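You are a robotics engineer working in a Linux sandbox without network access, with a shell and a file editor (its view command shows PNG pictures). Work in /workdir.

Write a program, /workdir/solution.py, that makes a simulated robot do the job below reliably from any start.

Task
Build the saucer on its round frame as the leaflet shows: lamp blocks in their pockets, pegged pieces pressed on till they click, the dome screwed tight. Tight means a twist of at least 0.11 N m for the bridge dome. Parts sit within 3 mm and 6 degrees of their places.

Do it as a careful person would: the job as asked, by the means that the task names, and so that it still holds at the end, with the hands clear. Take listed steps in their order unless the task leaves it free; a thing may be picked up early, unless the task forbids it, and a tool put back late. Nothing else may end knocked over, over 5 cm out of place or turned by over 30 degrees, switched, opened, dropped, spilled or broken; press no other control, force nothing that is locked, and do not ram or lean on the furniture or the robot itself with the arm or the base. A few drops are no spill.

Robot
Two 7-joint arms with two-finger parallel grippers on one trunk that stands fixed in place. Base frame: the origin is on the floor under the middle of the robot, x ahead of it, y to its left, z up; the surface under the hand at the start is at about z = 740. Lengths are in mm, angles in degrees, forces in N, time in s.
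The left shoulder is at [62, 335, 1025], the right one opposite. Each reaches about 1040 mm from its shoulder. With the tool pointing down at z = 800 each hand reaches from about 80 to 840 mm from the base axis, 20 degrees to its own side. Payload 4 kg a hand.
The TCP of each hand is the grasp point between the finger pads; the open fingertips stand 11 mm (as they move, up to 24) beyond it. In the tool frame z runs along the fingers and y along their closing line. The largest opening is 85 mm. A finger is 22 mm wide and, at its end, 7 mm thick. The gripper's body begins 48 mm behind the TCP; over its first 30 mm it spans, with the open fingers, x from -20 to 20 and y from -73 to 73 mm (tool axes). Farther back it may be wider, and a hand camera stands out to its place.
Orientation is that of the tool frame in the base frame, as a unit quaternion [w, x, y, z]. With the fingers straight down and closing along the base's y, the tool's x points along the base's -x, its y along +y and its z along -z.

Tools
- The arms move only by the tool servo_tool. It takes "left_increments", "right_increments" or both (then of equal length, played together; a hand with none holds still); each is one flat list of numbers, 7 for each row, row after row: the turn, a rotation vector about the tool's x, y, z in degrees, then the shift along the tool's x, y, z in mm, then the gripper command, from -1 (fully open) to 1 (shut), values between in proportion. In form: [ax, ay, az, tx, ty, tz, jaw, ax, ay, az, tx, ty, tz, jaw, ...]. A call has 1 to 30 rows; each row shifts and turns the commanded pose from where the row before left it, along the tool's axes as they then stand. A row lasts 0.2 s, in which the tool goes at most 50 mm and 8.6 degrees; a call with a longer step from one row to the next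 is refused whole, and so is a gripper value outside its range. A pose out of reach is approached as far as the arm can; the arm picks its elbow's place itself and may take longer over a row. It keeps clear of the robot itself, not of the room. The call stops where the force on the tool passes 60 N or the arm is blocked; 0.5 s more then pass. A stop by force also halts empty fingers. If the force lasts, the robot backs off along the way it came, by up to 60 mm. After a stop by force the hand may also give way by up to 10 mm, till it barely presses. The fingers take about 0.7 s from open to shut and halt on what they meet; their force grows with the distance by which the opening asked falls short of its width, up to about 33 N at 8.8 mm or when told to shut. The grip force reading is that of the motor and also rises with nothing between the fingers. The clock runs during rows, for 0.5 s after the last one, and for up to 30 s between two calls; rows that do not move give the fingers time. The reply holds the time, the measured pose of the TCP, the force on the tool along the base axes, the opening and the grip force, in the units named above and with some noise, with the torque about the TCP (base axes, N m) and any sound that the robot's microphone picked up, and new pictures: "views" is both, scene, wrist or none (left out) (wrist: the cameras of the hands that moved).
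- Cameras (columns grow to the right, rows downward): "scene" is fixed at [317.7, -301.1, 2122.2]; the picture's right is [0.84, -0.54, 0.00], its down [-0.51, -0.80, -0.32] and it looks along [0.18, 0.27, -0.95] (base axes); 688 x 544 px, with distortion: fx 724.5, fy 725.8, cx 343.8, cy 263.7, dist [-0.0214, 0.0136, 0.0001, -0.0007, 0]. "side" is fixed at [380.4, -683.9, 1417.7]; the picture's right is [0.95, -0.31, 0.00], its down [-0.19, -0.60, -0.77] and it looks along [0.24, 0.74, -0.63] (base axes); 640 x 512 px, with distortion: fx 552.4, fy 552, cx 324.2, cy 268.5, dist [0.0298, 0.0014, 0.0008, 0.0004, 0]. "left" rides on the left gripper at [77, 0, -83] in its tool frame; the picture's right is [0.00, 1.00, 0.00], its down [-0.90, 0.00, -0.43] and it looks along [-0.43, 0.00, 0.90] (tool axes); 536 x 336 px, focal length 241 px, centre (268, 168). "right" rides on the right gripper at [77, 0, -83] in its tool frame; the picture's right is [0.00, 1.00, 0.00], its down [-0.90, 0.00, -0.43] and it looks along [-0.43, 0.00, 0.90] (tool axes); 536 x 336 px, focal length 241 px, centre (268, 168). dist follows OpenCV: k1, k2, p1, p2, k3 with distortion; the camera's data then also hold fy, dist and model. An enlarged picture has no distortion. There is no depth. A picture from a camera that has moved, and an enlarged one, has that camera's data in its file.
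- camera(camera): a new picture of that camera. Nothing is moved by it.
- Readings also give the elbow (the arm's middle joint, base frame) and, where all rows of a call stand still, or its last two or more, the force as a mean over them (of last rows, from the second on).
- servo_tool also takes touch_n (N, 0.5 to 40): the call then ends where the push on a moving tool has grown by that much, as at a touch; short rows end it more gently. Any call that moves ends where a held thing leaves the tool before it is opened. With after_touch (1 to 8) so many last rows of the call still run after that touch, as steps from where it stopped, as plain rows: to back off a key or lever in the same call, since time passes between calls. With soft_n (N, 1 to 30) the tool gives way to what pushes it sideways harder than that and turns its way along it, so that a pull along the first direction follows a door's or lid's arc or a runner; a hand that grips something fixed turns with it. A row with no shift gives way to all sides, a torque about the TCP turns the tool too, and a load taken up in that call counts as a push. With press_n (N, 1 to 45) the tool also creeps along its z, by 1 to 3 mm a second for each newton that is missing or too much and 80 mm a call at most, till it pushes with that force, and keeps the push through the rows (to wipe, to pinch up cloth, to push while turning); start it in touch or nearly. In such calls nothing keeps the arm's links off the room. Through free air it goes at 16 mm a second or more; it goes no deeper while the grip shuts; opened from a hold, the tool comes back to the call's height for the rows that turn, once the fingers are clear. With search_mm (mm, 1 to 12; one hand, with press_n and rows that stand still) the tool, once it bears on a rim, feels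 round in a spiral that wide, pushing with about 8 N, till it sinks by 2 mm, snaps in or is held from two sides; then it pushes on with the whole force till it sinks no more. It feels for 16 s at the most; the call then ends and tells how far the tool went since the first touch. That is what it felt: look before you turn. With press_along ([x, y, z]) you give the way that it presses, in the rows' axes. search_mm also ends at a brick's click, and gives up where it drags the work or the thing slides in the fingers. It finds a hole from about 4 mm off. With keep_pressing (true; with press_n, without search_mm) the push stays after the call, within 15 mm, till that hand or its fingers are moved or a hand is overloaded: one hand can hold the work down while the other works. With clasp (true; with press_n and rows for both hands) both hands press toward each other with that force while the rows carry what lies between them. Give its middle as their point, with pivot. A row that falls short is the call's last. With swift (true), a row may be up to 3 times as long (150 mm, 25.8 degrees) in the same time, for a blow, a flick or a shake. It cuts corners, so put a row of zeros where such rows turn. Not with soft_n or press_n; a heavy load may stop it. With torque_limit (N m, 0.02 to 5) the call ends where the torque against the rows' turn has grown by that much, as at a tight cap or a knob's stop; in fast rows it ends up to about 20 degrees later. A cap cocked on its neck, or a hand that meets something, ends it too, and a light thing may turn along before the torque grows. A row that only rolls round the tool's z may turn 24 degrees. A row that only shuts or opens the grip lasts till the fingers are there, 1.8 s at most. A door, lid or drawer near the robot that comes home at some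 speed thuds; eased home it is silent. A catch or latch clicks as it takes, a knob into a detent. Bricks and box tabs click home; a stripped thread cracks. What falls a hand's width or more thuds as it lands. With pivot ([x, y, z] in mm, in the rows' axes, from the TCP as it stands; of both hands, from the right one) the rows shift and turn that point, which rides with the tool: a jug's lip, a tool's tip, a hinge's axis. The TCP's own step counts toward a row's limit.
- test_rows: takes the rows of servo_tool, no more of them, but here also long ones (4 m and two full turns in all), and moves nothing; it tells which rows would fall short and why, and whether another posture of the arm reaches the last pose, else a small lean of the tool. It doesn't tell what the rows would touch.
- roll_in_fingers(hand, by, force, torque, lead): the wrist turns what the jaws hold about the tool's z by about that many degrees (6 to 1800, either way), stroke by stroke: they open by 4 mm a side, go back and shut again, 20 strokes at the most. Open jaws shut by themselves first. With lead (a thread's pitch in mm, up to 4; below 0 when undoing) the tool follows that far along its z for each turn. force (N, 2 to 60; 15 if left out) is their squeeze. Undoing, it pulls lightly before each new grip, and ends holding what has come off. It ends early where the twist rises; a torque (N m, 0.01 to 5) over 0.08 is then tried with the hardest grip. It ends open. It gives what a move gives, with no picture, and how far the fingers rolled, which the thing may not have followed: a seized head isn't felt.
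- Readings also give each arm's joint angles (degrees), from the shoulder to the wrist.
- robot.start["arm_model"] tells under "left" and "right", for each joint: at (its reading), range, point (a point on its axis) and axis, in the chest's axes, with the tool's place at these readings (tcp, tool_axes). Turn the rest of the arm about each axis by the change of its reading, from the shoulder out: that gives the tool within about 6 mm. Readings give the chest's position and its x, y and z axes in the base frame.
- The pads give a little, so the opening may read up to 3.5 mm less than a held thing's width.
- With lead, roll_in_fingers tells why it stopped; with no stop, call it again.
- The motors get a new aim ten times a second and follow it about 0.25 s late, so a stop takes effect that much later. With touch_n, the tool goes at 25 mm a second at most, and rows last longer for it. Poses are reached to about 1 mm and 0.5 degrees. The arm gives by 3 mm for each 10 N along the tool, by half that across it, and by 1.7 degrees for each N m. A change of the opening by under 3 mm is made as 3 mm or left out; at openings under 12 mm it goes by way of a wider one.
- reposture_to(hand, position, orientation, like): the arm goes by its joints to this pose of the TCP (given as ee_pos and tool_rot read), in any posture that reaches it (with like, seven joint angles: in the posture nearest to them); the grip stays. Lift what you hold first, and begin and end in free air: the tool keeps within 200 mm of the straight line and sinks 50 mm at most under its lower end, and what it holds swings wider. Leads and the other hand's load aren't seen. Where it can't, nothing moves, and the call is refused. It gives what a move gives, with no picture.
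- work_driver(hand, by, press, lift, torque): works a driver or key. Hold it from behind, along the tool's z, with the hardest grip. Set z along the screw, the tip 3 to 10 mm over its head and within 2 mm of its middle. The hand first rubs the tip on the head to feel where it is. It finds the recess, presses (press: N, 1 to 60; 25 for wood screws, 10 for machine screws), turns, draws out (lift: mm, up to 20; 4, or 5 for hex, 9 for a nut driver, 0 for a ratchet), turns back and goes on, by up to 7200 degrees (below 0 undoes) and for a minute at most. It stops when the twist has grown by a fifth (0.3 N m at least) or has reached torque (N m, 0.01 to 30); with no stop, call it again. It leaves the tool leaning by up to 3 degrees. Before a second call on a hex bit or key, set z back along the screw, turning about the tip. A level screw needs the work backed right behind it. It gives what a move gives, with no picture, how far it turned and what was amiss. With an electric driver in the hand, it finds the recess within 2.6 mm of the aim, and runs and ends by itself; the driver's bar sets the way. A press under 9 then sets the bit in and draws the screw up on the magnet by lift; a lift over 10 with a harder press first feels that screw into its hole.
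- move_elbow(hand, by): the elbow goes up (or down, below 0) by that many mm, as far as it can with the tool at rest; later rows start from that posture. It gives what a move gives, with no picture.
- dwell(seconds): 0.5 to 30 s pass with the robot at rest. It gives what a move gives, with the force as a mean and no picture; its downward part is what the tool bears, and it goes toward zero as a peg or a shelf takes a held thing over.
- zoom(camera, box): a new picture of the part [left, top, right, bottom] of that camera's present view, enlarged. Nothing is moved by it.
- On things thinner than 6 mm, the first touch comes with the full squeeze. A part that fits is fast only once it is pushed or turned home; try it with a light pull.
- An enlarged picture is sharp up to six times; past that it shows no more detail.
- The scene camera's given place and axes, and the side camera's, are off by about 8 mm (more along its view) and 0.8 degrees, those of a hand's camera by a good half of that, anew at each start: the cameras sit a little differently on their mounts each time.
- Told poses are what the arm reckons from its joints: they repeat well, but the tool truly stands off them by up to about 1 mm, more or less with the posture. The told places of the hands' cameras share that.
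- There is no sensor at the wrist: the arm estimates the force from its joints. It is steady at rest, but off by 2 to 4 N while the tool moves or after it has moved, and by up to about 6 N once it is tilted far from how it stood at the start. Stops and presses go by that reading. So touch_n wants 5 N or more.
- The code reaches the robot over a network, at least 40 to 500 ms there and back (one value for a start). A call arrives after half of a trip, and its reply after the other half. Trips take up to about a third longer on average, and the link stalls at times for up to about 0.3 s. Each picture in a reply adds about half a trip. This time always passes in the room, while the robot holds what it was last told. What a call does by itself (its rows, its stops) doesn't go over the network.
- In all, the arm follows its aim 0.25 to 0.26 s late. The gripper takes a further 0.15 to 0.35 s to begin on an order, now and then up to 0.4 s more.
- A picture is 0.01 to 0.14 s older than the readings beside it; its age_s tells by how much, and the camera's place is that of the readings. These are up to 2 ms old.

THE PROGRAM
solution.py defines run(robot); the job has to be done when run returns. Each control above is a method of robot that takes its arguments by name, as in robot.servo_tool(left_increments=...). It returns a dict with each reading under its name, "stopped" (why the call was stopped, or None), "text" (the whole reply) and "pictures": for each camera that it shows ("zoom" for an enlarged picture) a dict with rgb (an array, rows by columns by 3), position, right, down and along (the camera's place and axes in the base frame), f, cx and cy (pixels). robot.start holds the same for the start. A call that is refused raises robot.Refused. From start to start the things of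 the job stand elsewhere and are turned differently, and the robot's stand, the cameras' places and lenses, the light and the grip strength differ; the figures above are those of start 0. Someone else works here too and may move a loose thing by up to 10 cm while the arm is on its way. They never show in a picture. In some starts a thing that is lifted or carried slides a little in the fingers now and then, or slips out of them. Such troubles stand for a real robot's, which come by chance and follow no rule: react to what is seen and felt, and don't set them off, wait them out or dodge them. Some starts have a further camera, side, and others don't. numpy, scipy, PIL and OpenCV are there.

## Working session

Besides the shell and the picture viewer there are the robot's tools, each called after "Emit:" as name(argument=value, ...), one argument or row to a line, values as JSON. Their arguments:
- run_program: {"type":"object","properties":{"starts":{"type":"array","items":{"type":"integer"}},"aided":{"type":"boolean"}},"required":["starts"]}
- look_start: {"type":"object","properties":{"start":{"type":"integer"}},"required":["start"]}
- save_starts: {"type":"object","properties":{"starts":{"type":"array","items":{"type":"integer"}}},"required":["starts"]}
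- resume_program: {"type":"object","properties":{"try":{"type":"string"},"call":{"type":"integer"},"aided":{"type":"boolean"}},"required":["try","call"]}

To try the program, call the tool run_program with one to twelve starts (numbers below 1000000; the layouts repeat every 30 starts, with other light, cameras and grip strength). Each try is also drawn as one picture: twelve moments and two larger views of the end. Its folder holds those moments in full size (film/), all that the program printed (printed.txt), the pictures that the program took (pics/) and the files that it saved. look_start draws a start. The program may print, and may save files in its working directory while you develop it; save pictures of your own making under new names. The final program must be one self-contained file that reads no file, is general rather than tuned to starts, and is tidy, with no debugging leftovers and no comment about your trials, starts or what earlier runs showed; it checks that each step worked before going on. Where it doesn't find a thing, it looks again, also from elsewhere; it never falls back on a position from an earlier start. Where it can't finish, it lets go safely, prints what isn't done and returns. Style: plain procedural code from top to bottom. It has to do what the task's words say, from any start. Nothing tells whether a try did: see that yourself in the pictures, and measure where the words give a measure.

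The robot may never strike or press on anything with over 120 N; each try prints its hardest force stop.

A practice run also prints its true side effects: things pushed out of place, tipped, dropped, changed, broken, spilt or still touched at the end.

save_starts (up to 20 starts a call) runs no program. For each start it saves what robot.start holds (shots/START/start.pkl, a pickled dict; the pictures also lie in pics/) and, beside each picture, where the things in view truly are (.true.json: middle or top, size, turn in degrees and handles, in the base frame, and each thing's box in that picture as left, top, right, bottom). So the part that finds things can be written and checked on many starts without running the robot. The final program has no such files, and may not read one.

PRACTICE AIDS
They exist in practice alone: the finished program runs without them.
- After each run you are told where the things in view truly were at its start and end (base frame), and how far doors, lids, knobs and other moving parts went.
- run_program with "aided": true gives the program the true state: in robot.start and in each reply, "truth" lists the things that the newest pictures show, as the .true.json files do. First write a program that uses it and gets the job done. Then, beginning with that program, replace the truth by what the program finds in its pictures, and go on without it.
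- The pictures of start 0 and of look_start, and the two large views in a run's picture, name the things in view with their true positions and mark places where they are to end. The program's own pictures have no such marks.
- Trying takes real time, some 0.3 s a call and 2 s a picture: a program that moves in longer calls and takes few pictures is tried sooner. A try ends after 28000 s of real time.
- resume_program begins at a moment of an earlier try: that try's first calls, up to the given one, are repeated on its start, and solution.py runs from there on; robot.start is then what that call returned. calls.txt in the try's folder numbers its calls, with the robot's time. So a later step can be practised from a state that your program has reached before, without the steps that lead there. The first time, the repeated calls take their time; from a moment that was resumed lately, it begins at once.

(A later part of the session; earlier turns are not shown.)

```bash
cd /workdir && cat src/40_cam.py src/50_shapes.py src/55_gripper.py src/60_fit.py
```

```text
# ---------------------------------------------------------------- cameras

MOUNT = shift(77, 0, -83) @ turn([0, -25.5, 0]) @ yaw(90)  # a hand camera in its tool frame
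WIDTH, HEIGHT, FOCAL = 536, 336, 240.7


def camera_pose(view):
    return view["tool"] @ S["mount"][view["hand"]]


def project(view, points):
    """The pixels of points in the base frame."""
    d = apply(inv(camera_pose(view)), points)
    return view["centre"] + view["f"] * d[..., :2] / np.maximum(d[..., 2:], 1)


def picture(hand, box):
    """An enlarged picture of a part of a hand camera's view."""
    shot = S["robot"].zoom(camera=hand, box=[float(v) for v in box])["pictures"]["zoom"]
    told = shift(shot["position"])
    told[:3, :3] = Rotation.from_matrix(np.stack([shot["right"], shot["down"], shot["along"]], 1)).as_matrix()
    return {"hand": hand, "tool": told @ inv(MOUNT), "read": tool(hand), "gap": gap(hand), "rgb": shot["rgb"],
            "f": shot["f"], "centre": np.array([shot["cx"], shot["cy"]]) - 0.5}


def picture_of(hand, points, margin):
    """A picture that takes in some points and a margin around them, as far as the camera's view allows."""
    size = np.array([WIDTH, HEIGHT])
    whole = {"hand": hand, "tool": tool(hand), "f": FOCAL, "centre": size / 2}
    pixels = project(whole, points)
    spare = margin * FOCAL / np.linalg.norm(np.mean(points, 0) - camera_pose(whole)[:3, 3])
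    low, high = np.clip(pixels.min(0) - spare, 0, size), np.clip(pixels.max(0) + spare, 0, size)
    extent = size * np.clip(((high - low) / size).max(), 0.17, 1)
    corner = np.clip((low + high - extent) / 2, 0, size - extent)
    return picture(hand, np.round([*corner, *(corner + extent)]))


def looking(point, far, facing, lean=25.5):
    """The tool pose whose camera has a point a little above the middle of its view.

    With the usual lean the camera looks straight down; facing is the tool's yaw.
    """
    T = yaw(facing) @ turn([0, lean, 0]) @ DOWN
    sight = (T @ MOUNT)[:3, :3] @ unit([0, -0.12, 1])
    return placed(T @ MOUNT, point - far * sight) @ inv(MOUNT)


def leaned_into_reach(hand, T, point, most=45):
    """A tool pose tipped about a point towards the shoulder, or away from it, until the arm gets there."""
    axis = unit(np.cross(UP, S["arms"][hand]["shoulder"] - T[:3, 3]))
    for angle in sorted(range(-most, most + 1, 3), key=abs):
        tipped = about(point, angle * axis) @ T
        if within_reach(hand, tipped, 12):
            return tipped
    return T


# ---------------------------------------------------------------- shapes


def piece(rings, colour, cut=0):
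    """Outlines stacked from bottom to top.  With cut 1 it is a hollow from above, with -1 from below."""
    return {"rings": np.array(rings, float), "colour": colour, "cut": cut}


def drum(profile, colour, cut=0):
    """A round piece from a list of (radius, height)."""
    angles = np.linspace(0, 360, max(24, int(2.2 * np.max(profile, 0)[0])), endpoint=False)
    return piece([polar(r, angles, z) for r, z in profile], colour, cut)


def block(profile, colour, cut=0):
    """A square piece from a list of (half length, half width, height)."""
    along, across = (np.linspace(-1, 1, max(2, int(half)), endpoint=False) for half in profile[0][:2])
    x = np.r_[along, 1 + 0 * across, -along, -1 + 0 * across]
    y = np.r_[-1 + 0 * along, across, 1 + 0 * along, -across]
    return piece([np.c_[a * x, b * y, z + 0 * x] for a, b, z in profile], colour, cut)


def sector(inner, outer, half, low, high, colour, cut=0):
    """A piece of a ring about the saucer's axis.  Its heights are functions of the radius."""
    side = np.linspace(inner, outer, int((outer - inner) / 2.2), endpoint=False)
    out, back = (np.linspace(-half, half, int(r * half / 65) + 2, endpoint=False) for r in (outer, inner))
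    r = np.r_[side, outer + 0 * out, inner + outer - side, inner + 0 * back]
    angle = np.r_[-half + 0 * side, out, half + 0 * side, -back]
    return piece([polar(r, angle, low(r)), polar(r, angle, high(r))], colour, cut)


def moved(T, *pieces):
    return [{**p, "rings": apply(T, p["rings"])} for p in pieces]


def units(vectors):
    return vectors / np.maximum(np.linalg.norm(vectors, axis=-1, keepdims=True), 1e-9)


def mesh(p):
    """The edges of a piece as rows of (middle, stretch, normal, other normal), and its side faces."""
    rings = p["rings"] * [1, 1, -1] if p["cut"] < 0 else p["rings"]
    rings = rings[::-1] if p["cut"] < 0 else rings
    along = np.roll(rings, -1, 1) - rings
    middles = rings + along / 2
    rise = np.diff(rings, axis=0)
    sides = units(np.cross(along[1:] + along[:-1], np.diff(middles, axis=0))) * (-1 if p["cut"] else 1)
    faces = np.concatenate([0 * sides[:1] - UP, sides, 0 * sides[:1] + UP])
    edges = [np.stack([middles, along, faces[:-1], faces[1:]], -2).reshape(-1, 4, 3)]
    spots = []
    for band, normals in enumerate(sides):
        count = int(np.abs(rise[band, :, 2]).max() / 2.5 + 0.7)
        for share in (np.arange(count) + 0.5) / max(count, 1):
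            points = rings[band] + share * rise[band]
            edges.append(np.stack([points, rise[band] / count, np.roll(normals, 1, 0), normals], 1))
            spots.append(np.stack([points + along[band] / 2, normals], 1))
    edges, spots = np.concatenate(edges), np.concatenate(spots + [np.zeros((0, 2, 3))])
    flip = [1, 1, -1 if p["cut"] < 0 else 1]
    return edges * flip, spots * flip


def cells_of(solid, points):
    """Where points, in a solid's own frame, lie on its height maps."""
    cells = ((points[..., :2] - solid["low"][:2]) / solid["cell"] + 0.5).astype(int)
    cells = np.clip(cells, 0, np.array(solid["top"].shape) - 1)
    return cells[..., 0], cells[..., 1]


def contains(solid, points):
    cells = cells_of(solid, points)
    return (points[..., 2] < solid["top"][cells]) & (points[..., 2] > solid["bottom"][cells])


def build(pieces, cell=0.4):
    """A solid: its height maps on a grid, the edges that may show, and spots of its surface with their colours."""
    corners = np.concatenate([p["rings"].reshape(-1, 3) for p in pieces])
    low, high = corners.min(0) - 2.5 * cell, corners.max(0) + 2.5 * cell
    x, y = np.meshgrid(*(np.arange(low[i], high[i], cell) for i in (0, 1)), indexing="ij")
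    radius = np.hypot(x, y)
    top, bottom, paint = np.full(x.shape, -99.0), np.full(x.shape, 99.0), np.zeros(x.shape, np.uint8)
    for p in pieces:
        for ring in p["rings"]:
            outline = np.round((ring[:, 1::-1] - low[1::-1]) / cell * 16).astype(np.int32)
            where = np.nonzero(cv2.fillPoly(np.zeros(x.shape, np.uint8), [outline], 1, shift=4))
            radii = np.hypot(ring[:, 0], ring[:, 1])
            z = np.interp(radius[where], np.sort(radii), ring[np.argsort(radii), 2])
            before = top[where]
            if p["cut"] >= 0:
                top[where] = np.minimum(before, z) if p["cut"] else np.maximum(before, z)
            if p["cut"] <= 0:
                bottom[where] = np.maximum(bottom[where], z) if p["cut"] else np.minimum(bottom[where], z)
            paint[where] = np.where(top[where] != before, COLOURS.index(p["colour"]), paint[where])
    solid = {"low": low, "high": high, "cell": cell, "top": top, "bottom": bottom}

    meshes = [mesh(p) for p in pieces]
    edges = np.concatenate([m[0] for m in meshes])
    steep = np.where(np.abs(edges[:, 2:3, 2]) < np.abs(edges[:, 3:4, 2]), edges[:, 2], edges[:, 3])
    flat = (edges[:, 2] + edges[:, 3] - steep)[:, 2:] * UP
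    bent = (edges[:, 2] * edges[:, 3]).sum(1) < 0.99999
    solid["edges"] = edges[bent & ~contains(solid, edges[:, 0] + 1.75 * cell * steep - 0.03 * flat)]

    plain = (cv2.dilate(paint, np.ones((5, 5))) == cv2.erode(paint, np.ones((5, 5)))) & (top > bottom)
    every = int(np.clip(np.sqrt(plain.sum() / 300), 3, 10))
    plain &= (np.indices(x.shape) % every == 0).all(0)
    lids = [np.stack([np.c_[x[plain], y[plain], z[plain]], np.tile(way * UP, (plain.sum(), 1))], 1)
            for z, way in ((top, 1), (bottom, -1))]
    spots = np.concatenate(lids + [m[1] for m in meshes])
    colours = np.concatenate([paint[plain], np.full(plain.sum(), COLOURS.index(pieces[0]["colour"]))]
                             + [np.full(len(m[1]), COLOURS.index(p["colour"])) for m, p in zip(meshes, pieces)])
    bare = ~contains(solid, spots[:, 0] + 1.75 * cell * spots[:, 1])
    solid["spots"], solid["colours"] = spots[bare], colours[bare]
    solid["points"] = np.concatenate([solid["edges"][:, 0], solid["spots"][:, 0]])
    filled = top > bottom
    solid["areas"] = {COLOURS[c]: (paint[filled] == c).sum() * cell ** 2 for c in np.unique(solid["colours"])}
    solid["centre"] = np.array([x[filled].mean(), y[filled].mean(), (top + bottom)[filled].mean() / 2])
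    solid["size"] = np.linalg.norm(solid["points"] - solid["centre"], axis=1).max()
    return solid


# ---------------------------------------------------------------- the kit

# log(red / green) and log(blue / green), the spread of each, and the range of log brightness against the mat's
TINTS = {"grey": (0.02, -0.01, 0.17, 0.17, -0.1, 1.5), "black": (0.05, 0, 0.25, 0.25, -3, 0.25),
         "white": (0.02, 0, 0.15, 0.15, 0.7, 3), "cream": (0.05, -0.15, 0.15, 0.2, 0.4, 3),
         "amber": (0.2, -0.9, 0.35, 1.0, 0.2, 3), "metal": (0.1, -0.1, 0.3, 0.3, -1, 3),
         "red": (0.95, -0.1, 0.4, 0.4, -0.7, 1), "beacon": (1.15, -0.05, 0.9, 0.3, -1.5, 2),
         "orange": (0.62, -0.85, 0.33, 0.33, -0.1, 1.2), "yellow": (0.24, -1.3, 0.45, 0.45, 0, 1.2),
         "green": (-0.65, -0.56, 0.23, 0.23, -0.5, 0.7), "teal": (-0.68, 0.04, 0.23, 0.23, -0.2, 1),
         "blue": (-0.39, 0.59, 0.25, 0.25, -0.4, 0.8), "purple": (0.37, 0.56, 0.3, 0.3, -0.2, 1),
         "board": (-0.35, -0.35, 0.22, 0.22, -0.3, 0.9), "dome": (-0.45, 0.35, 0.3, 0.3, -0.8, 1.2),
         "mat": (-0.41, -0.19, 0.15, 0.15, -1.5, 0.6), "wood": (0.25, -0.32, 0.18, 0.18, -3, 3)}
COLOURS = list(TINTS)
FLOOR, DECK = 3.0, 8.0  # the frame's floor and the top of its ribs
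PANELS = {"yellow": 96, "blue": 152, "red": 40, "black": -40, "orange": -96, "green": -152}
HULLS = {"teal": -68, "white": 180, "purple": 68}
PEGS = {"yellow": (94, -17.5, 21), "blue": (94, -21, 21), "red": (94, -14, 21), "black": (94, -21, 15),  # radius, angles
        "orange": (94, -17.5, 15), "green": (94, -14, 15),
        "teal": (50, -36, 36), "white": (50, -29, 36), "purple": (50, -22, 36)}
KIT = ["yellow panel", "blue panel", "red panel", "orange panel", "green panel", "teal hull", "purple hull",
       "black panel", "white hull", "tower", "board", "dome", "beacon", "wedge", "lamp"]  # the most distinct first
ROUND = ("tower", "dome", "beacon")
POCKET = 94.5  # the radius at which the lamps sit
MAT = 10.0  # the mat's thickness
WALL = 210.0  # how far the table reaches beyond the mat's left edge; there is a wall
APRON = 40.0  # how far it reaches beyond the mat's front edge
LEAFLET = 430.0  # the leaflet's width


def at_height(z):
    return lambda r: z + 0 * r


def vault(inner, outer, high, drop, extra=0.0):
    """The top of a deck piece, which falls away towards its rim."""
    return lambda r: high + extra - drop * np.clip((r - inner) / (outer - inner), 0, 1) ** 1.6


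def frame_pieces():
    pieces = [drum([(118, 0), (118, DECK)], "grey"), drum([(111, FLOOR), (111, DECK)], "grey", 1),
              drum([(76, FLOOR), (76, DECK)], "grey"), drum([(67, FLOOR), (67, DECK)], "grey", 1),
              drum([(32, FLOOR), (32, DECK)], "grey"), drum([(2.9, DECK), (2.9, 52.2), (2.1, 53)], "metal")]
    for angle in (12, 68, 124, 180, -124, -68, -12):
        pieces += moved(yaw(angle) @ shift(72, 0, 0), block([(42, 2.6, FLOOR), (42, 2.6, DECK)], "grey"))
    bosses = [(PEGS[colour][0], angle + a) for colour, angle in {**PANELS, **HULLS}.items() for a in PEGS[colour][1:]]
    for r, angle in bosses + [(52, 0), (83, 0)]:
        pieces += moved(shift(polar(r, angle)), drum([(5.2, FLOOR), (5.2, DECK)], "grey"),
                        drum([(1.8, DECK), (1.8, DECK + 5), (1.2, DECK + 6)], "grey"))
    for y in (-14, 14):
        pieces += moved(shift(4.8, y, 0), drum([(1.8, DECK), (1.8, DECK + 3), (1.2, DECK + 3.5)], "grey"))
    for colour, angle in PANELS.items():
        pieces += moved(shift(polar(81.5, angle)), drum([(5.2, FLOOR), (5.2, FLOOR + 0.1)], colour))
        pieces += moved(pocket_seat(angle), block([(14.4, 6.4, 0), (14.4, 6.4, 4.6)], "grey"),
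                        block([(12.5, 5.0, 0), (13.3, 5.3, 4.6)], "grey", 1))
    for colour, angle in HULLS.items():
        pieces += moved(shift(polar(50, angle + 14)), drum([(5.2, FLOOR), (5.2, FLOOR + 0.1)], colour))
    return pieces


def pocket_seat(angle):
    return yaw(angle) @ shift(POCKET, 0, FLOOR) @ yaw(90)


def lamp_pieces():
    pieces = [block([(12, 4.5, 0), (12, 4.5, 12)], "cream")]
    for x in (-7, 0, 7):
        pieces += moved(shift(x, 0, 0), drum([(2.1, 12), (2.1, 12.6)], "amber"))
    return pieces


def panel_pieces(colour):
    top = 72, 117, 14.7, 5.6
    return [sector(72, 117, 27.5, at_height(0), vault(*top), "grey"),
            sector(76.5, 92.5, 11, vault(*top), vault(*top, 0.4), colour)]


def hull_pieces(colour):
    top = 28, 71, 28, 4
    return [sector(28, 71, 55.5, at_height(0), vault(*top), "grey"),
            sector(35.7, 47.8, 36.4, vault(*top), vault(*top, 0.4), colour)]


def wedge_pieces():
    return [sector(28, 117, 11.5, at_height(0), vault(28, 117, 28, 8), "grey"),
            *moved(shift(92, 0, 0), block([(19.8, 12.9, 20), (19.8, 12.9, 33.5)], "grey")),
            *moved(shift(90, 0, 0), drum([(2.4, 33.5), (2.4, 41.6)], "grey"))]


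def board_pieces():
    pieces = [drum([(23, 8), (23, 9.6)], "board"), drum([(8, 9.6), (8, 19)], "black"),
              drum([(3.45, 8), (3.45, 19)], "black", 1)]
    for x, y, r in ((4.8, -14, 4), (4.8, 14, 4), (17, 0, 3), (-17, 0, 3)):
        pieces += moved(shift(x, y, 0), drum([(r, 0), (r, 8)], "black"))
    pieces += moved(shift(-16.5, 0, 0), block([(3.5, 7, 9.6), (3.5, 7, 14.9)], "white"))
    for angle in range(-120, 121, 40):
        pieces += moved(yaw(angle) @ shift(18, 0, 0), block([(1.5, 2, 9.6), (1.5, 2, 11)], "cream"))
    return pieces


def tower_pieces():
    return [drum([(26.5, 0), (27, 0.5), (27, 34.6), (25, 36.6)], "grey"), drum([(3.4, 34), (3.4, 36.6)], "black", 1)]


def dome_pieces():
    cap = [(19.4 * np.sin(a), 19.4 * np.cos(a) - 2.4) for a in np.radians(np.linspace(50.2, 4, 8))]
    return [drum([(16, 0), (16, 9.3)], "metal"), drum(cap, "dome")]


def beacon_pieces():
    return [drum([(6.9, 0), (6.9, 12.2), (6.1, 13)], "beacon")]


def sockets(places, height):
    return [part for place in places for part in moved(
        shift(place), drum([(4.2, 0), (4.2, height)], "grey"), drum([(2.2, 0), (2.2, 6)], "grey", -1))]


def underside(name):
    """The hollows and sockets that show only from below."""
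    colour, _, shape = name.rpartition(" ")
    if colour:
        inner, outer, half, height = (72, 117, 27.5, 7.5) if shape == "panel" else (28, 71, 55.5, 22)
        back = 2 / np.sin(np.radians(half))
        hollow = sector(inner + 2 - back, outer - 2 - back, half, at_height(0), at_height(height), "grey", -1)
        return moved(shift(back, 0, 0), hollow) + sockets(polar(PEGS[colour][0], PEGS[colour][1:]), height)
    if name == "wedge":
        hollow = sector(20.5, 105.5, 11.5, at_height(0), at_height(18), "grey", -1)
        return moved(shift(9.5, 0, 0), hollow) + sockets(polar([52, 83], 0), 18)
    radius, height = {"tower": (24.7, 34), "dome": (3, 8), "beacon": (2.6, 8)}.get(name, (0, 0))
    return [drum([(radius, 0), (radius, height)], "grey", -1)] if radius else []


def seat_of(name):
    """A thing's place in the frame's own axes."""
    places = {"dome": (0, 0, DECK + 36.6), "beacon": (90, 0, DECK + 33.7)}
    return yaw({**PANELS, **HULLS}.get(name.split()[0], 0)) @ shift(*places.get(name, (0, 0, DECK)))


def steps():
    """The leaflet's steps in their order."""
    names = ["board", *(colour + " panel" for colour in PANELS), *(colour + " hull" for colour in HULLS),
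             "wedge", "tower", "dome", "beacon"]
    places = [("lamp", pocket_seat(angle)) for angle in PANELS.values()] + [(name, seat_of(name)) for name in names]
    return [{"name": name, "seat": seat, "done": False, "fast": False, "chances": 16} for name, seat in places]


def steps_left():
    return [step for step in S["steps"] if not step["done"]]


def make_solids():
    pieces = {"frame": frame_pieces(), "lamp": lamp_pieces(), "board": board_pieces(), "wedge": wedge_pieces(),
              "tower": tower_pieces(), "dome": dome_pieces(), "beacon": beacon_pieces()}
    pieces.update({colour + " panel": panel_pieces(colour) for colour in PANELS})
    pieces.update({colour + " hull": hull_pieces(colour) for colour in HULLS})
    S["pieces"] = pieces
    S["solids"] = {name: build(pieces[name]) for name in pieces}
    for name in filter(underside, pieces):
        closed = S["solids"][name]
        S["solids"][name] = build(pieces[name] + underside(name))
        S["solids"][name].update(closed=closed, centre=closed["centre"], size=closed["size"])


def as_seen(solid, pose, eye):
    """A solid without its hollows, unless the eye is under its base."""
    return solid.get("closed", solid) if (eye - pose[:3, 3]) @ pose[:3, 2] > 0 else solid


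# ---------------------------------------------------------------- the gripper's shape

def fingertip(opening):
    """How far the fingertips stand beyond the TCP."""
    return np.sqrt(57.5 ** 2 - (opening / 2 - 5.7) ** 2) - 33


def gripper_boxes(opening):
    """The hand as boxes (lowest corner, highest corner) in the tool frame, from the fingertips upwards."""
    tip, pad = fingertip(opening), opening / 2
    finger = [[[-11, pad, tip - 20], [11, pad + 7.5, tip]],
              [[-13.5, pad, tip - 40], [13.5, pad + 15, tip - 20]],
              [[-19, pad, -78], [19, pad + 33, tip - 40]]]
    boxes = [[[a[0], min(s * a[1], s * b[1]), a[2]], [b[0], max(s * a[1], s * b[1]), b[2]]]
             for a, b in finger for s in (1, -1)]
    body = [[[-20, -pad - 1, -78], [20, pad + 1, -48]], [[-20, -68, -105], [20, 68, -60]],
            [[-58, -42, -125], [42, 42, -72]], [[-46, -46, -330], [46, 46, -125]]]
    cameras = [[[35, -16, -125], [104, 16, -74]], [[30, -48, -190], [82, 48, -125]]]
    return np.array(boxes + body + cameras, float)


def hand_points(opening):
    """Points all over the hand, in the tool frame."""
    points = []
    for low, high in gripper_boxes(opening):
        counts = np.ceil((high - low) / 10).astype(int)
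        shares = np.argwhere(np.ones(counts + 1)) / counts
        points.append(low + (high - low) * shares[((shares == 0) | (shares == 1)).any(1)])
    return np.concatenate(points)


# ---------------------------------------------------------------- fitting a solid's edges to pictures

def span_in_box(starts, rays, low, high):
    """The shares of their lengths at which rays enter and leave a box."""
    rays = np.where(np.abs(rays) < 1e-9, 1e-9, rays)
    a, b = (low - starts) / rays, (high - starts) / rays
    return np.maximum(np.minimum(a, b).max(-1), 0), np.minimum(np.maximum(a, b).min(-1), 1)


def behind(solid, pose, points, eye):
    """Which points a solid hides from the eye."""
    solid, starts = as_seen(solid, pose, eye), apply(inv(pose), points)
    rays = apply(inv(pose), eye) - starts
    enter, leave = span_in_box(starts, rays, solid["low"], solid["high"])
    hidden = leave > enter
    shares = enter[hidden, None] + (leave - enter)[hidden, None] * np.linspace(0, 1, 28) ** 1.5
    hidden[hidden] = contains(solid, starts[hidden, None] + shares[..., None] * rays[hidden, None]).any(1)
    return hidden


def in_sight(solid, pose, view, points, normals, others=()):
    """Which surface points lie in the picture, hidden neither by solids nor by the fingers."""
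    eye = camera_pose(view)[:3, 3]
    pixels = project(view, points)
    seen = ((pixels > 4) & (pixels < np.array(view["rgb"].shape[1::-1]) - 5)).all(1)
    starts = apply(inv(view["tool"]), points[seen])[:, None]
    boxes = gripper_boxes(view["gap"])[:8] + [[-1.2, -0.5, 0], [1.2, 0.5, 1.2]]
    enter, leave = span_in_box(starts, apply(inv(view["tool"]), eye) - starts, boxes[:, 0], boxes[:, 1])
    seen[seen] = (leave < enter).all(1)
    lifted = points + 1.75 * solid["cell"] * normals + 0.5 * units(eye - points)
    for other in [(solid, pose), *others]:
        seen[seen] = ~behind(*other, lifted[seen], eye)
    return seen


def facing_edges(solid, pose, towards):
    """The creases and outlines that face an eye: points, directions, outward normals and how clear they are."""
    edges = as_seen(solid, pose, towards)["edges"] @ pose[:3, :3].T
    points, directions, normals = edges[:, 0] + pose[:3, 3], edges[:, 1], edges[:, 2:]
    front = (normals * (towards - points)[:, None]).sum(2) > 0
    crease = (normals[:, 0] * normals[:, 1]).sum(1) < 0.85
    shown = (front[:, 0] != front[:, 1]) | (front[:, 0] & crease)
    normals = normals[shown] * front[shown, :, None]
    lit = normals[:, :, 2].max(1)
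    clear = np.interp(lit, [0.2, 0.8], [0.3, 1.0])
    return points[shown], directions[shown], units(normals.sum(1)), clear


def evenly(keep, stretches, most):
    """The numbers of some of the kept edges, evenly spread over their length."""
    lengths = np.linalg.norm(stretches, axis=1) * keep
    return np.nonzero(np.diff(np.floor(np.cumsum(lengths) / max(lengths.sum() / most, 1.0)), prepend=0))[0]


def visible_edges(solid, pose, view, others=(), most=700):
    points, directions, normals, clear = facing_edges(solid, pose, camera_pose(view)[:3, 3])
    keep = evenly(in_sight(solid, pose, view, points, normals, others), directions, most)
    return apply(inv(pose), points[keep]), units(directions[keep]) @ pose[:3, :3], clear[keep]


def smoothed(view, level):
    """The picture, made smaller by so many halvings."""
    if level not in view.setdefault("levels", {}):
        view["levels"][level] = cv2.pyrDown(smoothed(view, level - 1)) if level else cv2.GaussianBlur(
            view["rgb"].astype(np.float32), (0, 0), 0.7)
    return view["levels"][level]


def find_edges(view, pixels, normals, reach):
    """Looks along each normal for the nearest clear edge.  Gives its offset in pixels and its strength."""
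    level = int(np.clip(np.log2(reach / 4.5), 0, 3))
    scale = 2 ** level
    offsets = np.arange(-np.ceil(2 * reach / scale) - 2, np.ceil(2 * reach / scale) + 3) / 2
    line = pixels[:, None] / scale + offsets[:, None] * normals[:, None]
    beside = 1.3 * normals[:, None, ::-1] * [1, -1]
    colours = sum(cv2.remap(smoothed(view, level), (line + side * beside).astype(np.float32), None,
                            cv2.INTER_CUBIC, borderMode=cv2.BORDER_REPLICATE) for side in (-1, 0, 1)) / 3
    slope = np.linalg.norm(colours[:, 2:] - colours[:, :-2], axis=2)
    before, here, after, offsets = slope[:, :-2], slope[:, 1:-1], slope[:, 2:], offsets[2:-2] * scale
    strength = np.where((here >= before) & (here > after), here / (here + 15), 0)
    best = np.arange(len(pixels)), np.argmax(strength * np.exp(-0.5 * (offsets / reach) ** 2), 1)
    fine = 0.25 * scale * (before[best] - after[best]) / np.minimum(before[best] - 2 * here[best] + after[best], -1e-6)
    return offsets[best[1]] + np.clip(fine, -scale / 4, scale / 4), strength[best]


def edge_rows(solid, pose, view, edges, reach):
    """For each edge point: how a motion of the solid shifts it, its miss (both in mm) and its strength."""
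    camera = camera_pose(view)
    points = apply(pose, edges[0])
    pixels = project(view, points)
    normals = units((project(view, points + 0.1 * edges[1] @ pose[:3, :3].T) - pixels)[:, ::-1] * [1, -1])
    local = apply(inv(camera), points)
    size = np.maximum(local[:, 2], 20) / view["f"]
    pull = np.c_[normals, -(normals * local[:, :2]).sum(1) / np.maximum(local[:, 2], 20)] @ camera[:3, :3].T
    offsets, strength = find_edges(view, pixels, normals, np.clip(reach / size.mean(), 1.6, 50))
    levers = np.radians(np.cross(points - apply(pose, solid["centre"]), pull))
    return np.c_[pull, levers], offsets * size, strength, size.mean()


def nudged(solid, pose, step):
    return shift(step[:3]) @ about(apply(pose, solid["centre"]), step[3:]) @ pose


def fit(solid, pose, views, reaches=(5, 3, 2, 1, 0.5), doubt=(10, 10, 10, 15, 15, 15), others=(), axes=np.eye(4)):
    """Moves a solid till its edges lie on those of the pictures.

    The search for edges narrows through the reaches.  The doubt tells how far the given pose may be off,
    along and about the given axes.  Gives the pose, the share of the edges that were met, and the information matrix.
    """
    weigh = np.kron(np.eye(2), axes[:3, :3]) / doubt
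    prior, start = weigh @ weigh.T, pose
    met, information = 0.0, prior
    for reach in reaches:
        seen = [(view, visible_edges(solid, pose, view, others)) for view in views]
        seen = [(view, edges) for view, edges in seen if len(edges[0]) > 8]
        if not seen:
            return pose, 0.0, prior
        clear = np.concatenate([edges[2] for _, edges in seen])
        for _ in range(2):
            rows = [edge_rows(solid, pose, view, edges, reach) for view, edges in seen]
            J, miss, strength = (np.concatenate([row[i] for row in rows]) for i in range(3))
            pixel = np.concatenate([np.full(len(row[1]), row[3]) for row in rows])
            spread = np.maximum(reach / 3, 0.5 * pixel + 0.05)
            gone = np.r_[apply(pose, solid["centre"]) - apply(start, solid["centre"]), rotvec(pose @ inv(start))]
            step = np.zeros(6)
            for softness in (2, 1.5, 1, 1):
                close = 1 / (1 + ((miss - J @ step) / (softness * spread)) ** 2)
                weights = 0.15 * clear * strength ** 2 * (close / spread) ** 2
                information = J.T @ (weights[:, None] * J) + prior
                step = np.linalg.solve(information, J.T @ (weights * miss) - prior @ gone)
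            pose = nudged(solid, pose, step)
        hits = np.minimum(1.6 * strength, 1) * np.exp(-((miss - J @ step) / (pixel + 0.25)) ** 2)
        met = hits @ clear / clear.sum()
    return pose, met, information


def around(pose, mm):
    """A pose, and others in a ring about it."""
    return [pose] + [shift(polar(mm, angle)) @ pose for angle in range(0, 360, 45)]


def looks_alike(solid, A, B, views):
    """Whether two poses differ in little but their distance from the cameras."""
    a, b = apply(A, solid["centre"]), apply(B, solid["centre"])
    sights = [unit(a - camera_pose(view)[:3, 3]) for view in views]
    return np.linalg.norm(np.cross(b - a, sights), axis=1).max() < 1.2 and distance(A, B)[1] < 4


def best_fit(solid, starts, views, *arguments, **options):
    """Fits from the first start.  Unless that is very good, a different and clearly better fit replaces it."""
    first = fit(solid, starts[0], views, *arguments, **options)
    others = [fit(solid, start, views, *arguments, **options) for start in starts[1:] if first[1] < 0.85]
    better = [other for other in others
              if other[1] > first[1] + 0.08 and not looks_alike(solid, first[0], other[0], views)]
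    return max([first] + better, key=lambda result: result[1])
```

```bash
cd /workdir && cat src/65_search.py
```

```text
# ---------------------------------------------------------------- finding a solid in pictures

def tints(rgb):
    rgb = np.log(rgb.astype(np.float32) + 4)
    return np.stack([rgb[..., 0] - rgb[..., 1], rgb[..., 2] - rgb[..., 1], np.log(np.exp(rgb).mean(-1))], -1)


def colour_cast(views):
    """How far a camera's tints are off, judged by the mat."""
    pixels = np.concatenate([tints(view["rgb"][::4, ::4]).reshape(-1, 3) for view in views])[:, :2]
    return np.median(pixels[pixels[:, 0] < -0.22], 0) - TINTS["mat"][:2]


def true_tints(view, rgb):
    """Tints without the camera's cast, and brightness against that of the mat."""
    if "cast" not in view:
        pixels = tints(view["rgb"][::4, ::4]).reshape(-1, 3) - [*S["cast"][view["hand"]], 0]
        shades = np.where(pixels[:, 0] < -0.22, 0, np.where(pixels[:, 1] < -0.25, 0.33, 0.5))
        mat = pixels[:, 0] < -0.22
        lit = mat if mat.mean() > 0.1 else pixels[:, 2] > np.median(pixels[:, 2]) - 0.5
        view["cast"] = np.array([*S["cast"][view["hand"]], np.median((pixels[:, 2] - shades)[lit])], np.float32)
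    return tints(rgb) - view["cast"]


def likeness(values, colour):
    """How well tints agree with a colour, from 0 to 1."""
    a, b, spread_a, spread_b, dark, bright = TINTS[colour]
    off = np.maximum(dark - values[..., 2], 0) + np.maximum(values[..., 2] - bright, 0)
    return np.exp(-np.hypot((values[..., 0] - a) / spread_a, (values[..., 1] - b) / spread_b) ** 3 - (off / 0.2) ** 2)


def ground(view, pixels, z):
    """Where the rays of pixels meet a level plane."""
    camera = camera_pose(view)
    pixels = np.asarray(pixels, float)
    rays = np.concatenate([(pixels - view["centre"]) / view["f"], 1 + 0 * pixels[..., :1]], -1) @ camera[:3, :3].T
    return camera[:3, 3] + rays * (camera[2, 3] - z) / np.maximum(-rays[..., 2:], 0.5)


def level_view(view, grid, cell):
    """The true tints that a picture shows on a grid of points, its colours there, and where it shows them."""
    pixels = project(view, grid).astype(np.float32)
    size = np.linalg.norm(camera_pose(view)[2, 3] - grid[0, 0, 2]) / view["f"]
    level = int(np.clip(np.log2(cell / size), 0, 3))
    rgb = cv2.remap(smoothed(view, level), pixels / 2 ** level, None, cv2.INTER_LINEAR, borderMode=cv2.BORDER_REPLICATE)
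    return true_tints(view, rgb), rgb, ((pixels > 1) & (pixels < np.array(view["rgb"].shape[1::-1]) - 2)).all(-1)


def level_grid(low, high, cell, z):
    x, y = np.meshgrid(np.arange(low[0], high[0], cell), np.arange(low[1], high[1], cell), indexing="ij")
    return np.stack([x, y, z + 0 * x], -1)


def covered(view, grid, points):
    """Where a thing, given by some points, and a margin around it hide a level grid from a camera."""
    eye, corner = camera_pose(view)[:3, 3], grid[0, 0]
    points = points[points[:, 2] < eye[2] - 40]
    cell, mask = grid[1, 0, 0] - corner[0], np.zeros(grid.shape[:2], np.uint8)
    if len(points):
        cells = (eye + (points - eye) * (eye[2] - corner[2]) / (eye[2] - points[:, 2:]) - corner) / cell
        outline = cv2.convexHull(np.round(cells[:, 1::-1]).astype(np.int32))
        cv2.polylines(cv2.fillConvexPoly(mask, outline, 1), [outline], True, 1, int(16 / cell))
    return mask > 0


def plan(view, cell):
    """A picture redrawn as from straight above, with a blurred map of the directions of its edges."""
    if cell not in view.setdefault("plans", {}):
        corners = ground(view, [[0, 0], [WIDTH, 0], [0, HEIGHT], [WIDTH, HEIGHT]], S["table"] + 20)
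        grid = level_grid(corners.min(0), corners.max(0), cell, S["table"] + 20)
        values, rgb, shown = level_view(view, grid, cell)
        shown &= ~covered(view, grid, S["leaflet"])
        gx, gy = (cv2.Sobel(rgb, -1, *order) / 8 for order in ((0, 1), (1, 0)))
        xx, yy, xy = (gx * gx).sum(2), (gy * gy).sum(2), (gx * gy).sum(2)
        field = np.stack([yy - xx, -2 * xy], -1) * (shown / (xx + yy + 15 ** 2))[..., None]
        view["plans"][cell] = {"corner": grid[0, 0].copy(), "tints": values, "shown": shown,
                               "field": 1.5 * cv2.GaussianBlur(field.astype(np.float32), (0, 0), 1.0)}
    return view["plans"][cell]


def upper_spots(solid, pose, sees):
    """The spots of a solid that face up and are seen, by their colours."""
    solid = as_seen(solid, pose, 1e6 * UP)
    points, normals = apply(pose, solid["spots"][:, 0]), solid["spots"][:, 1] @ pose[:3, :3].T
    keep = normals[:, 2] > 0.6
    keep[keep] = sees(points[keep], normals[keep])
    groups = {COLOURS[c]: points[keep & (solid["colours"] == c)] for c in np.unique(solid["colours"][keep])}
    return {colour: group[::len(group) // 40 + 1] for colour, group in groups.items() if len(group) > 2}


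def template(solid, lie):
    """What a solid that lies a certain way shows from straight above."""
    pose = lie @ shift(-solid["centre"])

    def sees(points, normals):
        return ~behind(solid, pose, points + 0.7 * normals + 0.5 * UP, 1e4 * UP)

    points, stretches, normals, clear = facing_edges(solid, pose, 1e4 * UP)
    keep = evenly((clear > 0.6) & sees(points, normals), stretches, 30 + 2 * solid["size"])
    return {"pose": pose, "edges": points[keep], "angles": np.degrees(np.arctan2(*stretches[keep, 1::-1].T)),
            "spots": upper_spots(solid, pose, sees), "top": points[keep, 2].mean(),
            "foot": apply(pose, solid["points"])[:, 2].min()}


def possible_lies(name):
    """The ways that a thing may lie, as turns from upright."""
    if name == "lamp":
        return [turn([0, pitch, 0]) @ turn([roll, 0, 0])
                for roll, pitch in ((0, 0), (45, 0), (90, 0), (0, 38), (90, 38), (0, 90))]
    if name == "wedge":
        sides = [turn([side * roll, 0, 0]) @ yaw(-side * 11.5) for side in (1, -1) for roll in (45, 90, 125, 155)]
        return [np.eye(4), turn([180, 0, 0])] + sides
    if name == "board":
        return [np.eye(4)] + [turn(polar(lean, axis)) for lean in (28, 48) for axis in range(0, 360, 90)]
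    pitches = {"beacon": [45, 90], "dome": [18, 33], "tower": [16]}.get(name, [])
    return [np.eye(4)] + [turn([0, pitch, 0]) for pitch in pitches]


def guesses(name, view, allowed):
    """Rough poses of a thing in one picture, each with a score.  allowed tells where its middle may be."""
    solid = S["solids"][name]
    cell = 1.0 if solid["size"] < 25 else 2.0 if solid["size"] < 100 else 2.5
    flat, eye, found = plan(view, cell), camera_pose(view)[:3, 3], []
    if "templates" not in solid:
        solid["templates"] = [template(solid, lie) for lie in possible_lies(name)]
    colours = {colour: (likeness(flat["tints"], colour) * flat["shown"]).astype(np.float32)
               for colour in {colour for shape in solid["templates"] for colour in shape["spots"]}}
    grid = flat["corner"] + np.pad(cell * np.indices(flat["shown"].shape).transpose(1, 2, 0), [(0, 0), (0, 0), (0, 1)])
    for shape in solid["templates"]:
        scale = (eye[2] - S["table"] - 20) / (eye[2] - S["table"] - 8 - shape["top"] + shape["foot"]) / cell
        likely = flat["shown"].copy()
        for colour, spots in shape["spots"].items():
            width = 2 * int(scale * np.hypot(*spots[:, :2].T).max()) + 3
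            wanted = 0.25 * min(solid["areas"][colour] * scale ** 2, 0.5 * width ** 2)
            if name != "frame" or colour == "grey":
                likely &= cv2.boxFilter(colours[colour], -1, (width, width), normalize=False) > wanted
        cells = np.argwhere(likely)[allowed(grid[likely])]
        stride = int(np.sqrt(len(cells) / 1500)) + 1
        cells = cells[(cells % stride == 0).all(1)]
        if not len(cells):
            continue
        rim = int(scale * solid["size"]) + 2
        rows = flat["shown"].shape[1] + 2 * rim
        starts = (cells + rim) @ [rows, 1]
        field = np.pad(flat["field"][..., 0] + 1j * flat["field"][..., 1], rim).ravel()
        maps = {colour: np.pad(colours[colour], rim).ravel() for colour in shape["spots"]}
        angles = np.arange(0, 360, min(12, 200 * cell / solid["size"]))
        angles = angles[:1] if name in ROUND and tilt(shape["pose"]) < 1 else angles
        scores = np.zeros((len(angles), len(cells)))
        for i, angle in enumerate(angles):
            def places(points):
                return starts[:, None] + np.round(scale * apply(yaw(angle), points)[:, :2]).astype(int) @ [rows, 1]

            wave = np.exp(-2j * np.radians(shape["angles"] + angle)).astype(np.complex64)
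            scores[i] = (field[places(shape["edges"])] @ wave).real / len(wave)
            scores[i] += np.mean([maps[colour][places(spots)].mean(1) for colour, spots in shape["spots"].items()], 0)
        for _ in range(8 if name == "lamp" else 2):
            i, k = np.unravel_index(np.argmax(scores), scores.shape)
            pose = stood(solid, yaw(angles[i]) @ shape["pose"], shape["top"], eye, grid[tuple(cells[k])])
            found.append((scores[i, k], pose))
            near = np.hypot(*(cells - cells[k]).T) * cell < 0.6 * solid["size"]
            scores[np.ix_(np.abs(wrap(angles - np.array(angles[i]))) < (999 if name == "lamp" else 40), near)] = 0
    return found


def support(points):
    """The height of the mat or the table under points."""
    return S["table"] + MAT * on_mat(points)


def over_frame(points):
    """How high the frame, as far as it is built, stands over the mat under points."""
    solid = S["solids"]["frame"]
    return np.maximum(solid["top"][cells_of(solid, apply(inv(S["frame"]), points))], 0) if "frame" in S else 0.0


def stood(solid, pose, top, eye, through):
    """Stands a centred solid on what is under it so that its top, seen from the eye, shows at a given point."""
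    position = through
    for _ in range(2):
        points = apply(shift(*position[:2], 0) @ pose, solid["points"][::5])
        low = points[:, 2] < points[:, 2].min() + 3
        raised = 0 if solid is S["solids"]["frame"] else np.percentile(over_frame(points[low]), 80)
        z = support(points[low]).mean() + raised - points[:, 2].min()
        position = eye + (through - eye) * (z + top - eye[2]) / (through[2] - eye[2]) - top * UP
    return shift(position) @ pose


def colours_met(solid, pose, views, others=()):
    """How well the pictures show a solid's colours where they belong, from 0 to 1."""
    shares = {}
    for view in views:
        spots = upper_spots(solid, pose, lambda points, normals: in_sight(solid, pose, view, points, normals, others))
        for colour, points in spots.items():
            u, v = np.round(project(view, points)).astype(int).T
            shares.setdefault(colour, []).extend(likeness(true_tints(view, smoothed(view, 0)[v, u]), colour))
    return np.mean([np.mean(share) for share in shares.values()]) if shares else 0.0


def showing(views, solid, pose, most=3):
    """The pictures that show a solid's middle, those from steepest above first."""
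    centre, half = apply(pose, solid["centre"]), np.array([WIDTH, HEIGHT]) / 2
    views = [view for view in views if (np.abs(project(view, centre) - half) < half).all()]
    return sorted(views, key=lambda view: unit(centre - camera_pose(view)[:3, 3])[2])[:most]


def lights_showing(pose, view):
    """How squarely a lamp block's top faces a camera, and how much yellower it is where the lights belong."""
    spots = np.array([[x, y, 12.2] for y in (0, -3.2, 3.2) for x in (-7, 0, 7)])
    points = apply(pose, spots)
    if not in_sight(S["solids"]["lamp"], pose, view, points, np.tile(pose[:3, 2], (9, 1))).all():
        return 0.0, 0.0
    pixels = project(view, points[None]).astype(np.float32)
    blue = tints(cv2.remap(smoothed(view, 0), pixels, None, cv2.INTER_LINEAR))[0, :, 1]
    return unit(camera_pose(view)[:3, 3] - points[1]) @ pose[:3, 2], np.median(blue[3:]) - blue[:3].mean()


def right_way_up(pose, views):
    """A lamp block's outline fits two ways.  Its top shows the lights in some picture, its bottom in none."""
    poses = pose, pose @ about([0, 0, 6], [180, 0, 0])
    sights = [(*lights_showing(poses[face], view), face) for face in (0, 1) for view in views]
    _, yellower, face = max(sights, key=lambda sight: sight[1] * min(sight[0], 0.4))
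    return poses[face if yellower > 0.1 else 1 - max(sights)[2]]


def levelled(solid, pose, most):
    """A pose set exactly level, where the thing leans only so many degrees and its middle is carried.

    A small thing, whose distance the pictures tell poorly, is also set close on what carries it.
    """
    axis = max((sign * pose[:3, i] for i in range(3) for sign in (1, -1)), key=lambda axis: axis[2])
    points = apply(pose, [solid["centre"], *solid["points"]])
    heights = support(points) + over_frame(points)
    if angle_between(axis, UP) > most or heights[0] < heights.max() and not on_post(points[0]):
        return pose
    pose = about(points[0], unit(np.cross(axis, UP)) * angle_between(axis, UP)) @ pose
    above = apply(pose, solid["points"])[:, 2].min() - heights[0]
    if solid["size"] < 20 and abs(above) < 5.5 and not on_frame(points[0]):
        pose = shift(0, 0, np.clip(above, -1.5, 1.5) - above) @ pose
    return pose


def sunk(solid, pose):
    """The share of a solid that would lie inside the frame."""
    points = apply(pose, solid["points"])
    heights = over_frame(points)
    return np.mean((heights > 0) & (points[:, 2] < S["frame"][2, 3] + heights - 2))


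def refined(name, pose, views, reaches=(6, 4, 3, 2, 1)):
    """How well the pictures agree with a rough pose once it is fitted to them, and that pose."""
    solid = S["solids"][name]
    views = showing(views, solid, pose)
    near_frame = name != "frame" and on_frame(apply(pose, solid["centre"]), 30)
    others = [(S["solids"]["frame"], S["frame"])] if near_frame else []
    scale = np.clip(solid["size"] / 30, 0.6, 1)
    pose, met, _ = fit(solid, pose, views, [scale * reach for reach in reaches], (5, 5, 4, 12, 12, 12), others)
    if name == "lamp" and views:
        pose, met, _ = fit(solid, right_way_up(pose, views), views, [0.5], others=others)
    return (2 * met + colours_met(solid, pose, views, others)) / 3 - (sunk(solid, pose) if others else 0), pose


def all_lies(name):
    """Turns from upright that cover every way in which a thing may come to rest."""
    step, lies = np.clip(np.degrees(15 / S["solids"][name]["size"]), 15, 25), []
    for pitch in np.linspace(0, 180, int(180 / step) + 1):
        count = 1 if name in ROUND else int(360 / step * np.sin(np.radians(pitch))) + 1
        lies += [turn([0, pitch, 0]) @ yaw(360 * i / count) for i in range(count)]
    return lies


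def plan_reader(view, cell, colours):
    """A function that reads a plan's edges or the likeness of a colour at points of any height."""
    flat, eye = plan(view, cell), camera_pose(view)[:3, 3]
    maps = {colour: (likeness(flat["tints"], colour) * flat["shown"]).astype(np.float32) for colour in colours}
    x, y, z = (eye - flat["corner"]) / cell
    to_cells = np.array([[0, -z, y], [-z, 0, x], [0, 0, 1]]) @ shift(-eye)[:3]
    return lambda what, points: cv2.remap(maps.get(what, flat["field"]), cv2.perspectiveTransform(points, to_cells),
                                          None, cv2.INTER_LINEAR)


def tumbled_guesses(thing, views, reach):
    """Rough poses of a thing near its last place, whichever way up it rests on what is there.  The best come first."""
    solid, centre, found = solid_of(thing), middle(thing), []
    cell = 1.0 if solid["size"] < 25 else 2.0
    places = level_grid(centre - reach, centre + reach, cell + 1, 0.0).reshape(-1, 3)
    places = places[np.hypot(*(places - centre)[:, :2].T) < reach].astype(np.float32)
    around_it = level_grid(centre - 2 * reach - 60, centre + 2 * reach + 60, 2.0, 0.0).reshape(-1, 3)
    under = relief(np.concatenate([obstacles(thing), around_it + support(around_it)[:, None] * UP]), 4, 1)
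    readers = [plan_reader(view, cell, solid["areas"]) for view in views]
    for lie in all_lies(thing["name"]):
        shape, options = template(solid, lie), []
        body = apply(shape["pose"], solid["points"][::len(solid["points"]) // 50])
        for angle in np.arange(0, 360, min(18, 300 * cell / solid["size"])):
            def at_places(points):
                return places[:, None] + apply(yaw(angle), points).astype(np.float32)

            places[:, 2] = (under(at_places(body)) - body[:, 2]).max(1) - cell
            wave = polar(1, 2 * (shape["angles"] + angle))[:, :2].ravel()
            edges = at_places(shape["edges"])
            scores = sum(read("edges", edges).reshape(len(places), -1) @ wave.astype(np.float32) for read in readers)
            scores = scores / len(shape["edges"]) + sum(
                read(colour, at_places(spots[::3])).mean(1) / len(shape["spots"]) / 2
                for colour, spots in shape["spots"].items() for read in readers)
            options.append((scores.max(), shift(places[np.argmax(scores)]) @ yaw(angle) @ shape["pose"]))
        found += sorted(options, key=lambda option: -option[0])[:3]
    return [pose for _, pose in sorted(found, key=lambda guess: -guess[0])]


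def search(name, views, allowed, tries, alike):
    """The poses at which the pictures may show a thing, the best first, each with its agreement.

    So many guesses are tried in all, and so many at one place.
    """
    solid, places, found = S["solids"][name], [], []
    for score, pose in sorted((g for view in views for g in guesses(name, view, allowed)), key=lambda guess: -guess[0]):
        place = apply(pose, solid["centre"])
        near = sum(np.hypot(*(place - other)[:2]) < 0.8 * solid["size"] for other in places)
        if score > 0.45 and len(places) < tries and near < alike:
            places.append(place)
            found.append(refined(name, pose, views))
    found = [(score, pose) for score, pose in found if allowed(apply(pose, [solid["centre"]]))[0]]
    return sorted(found, key=lambda entry: -entry[0])
```

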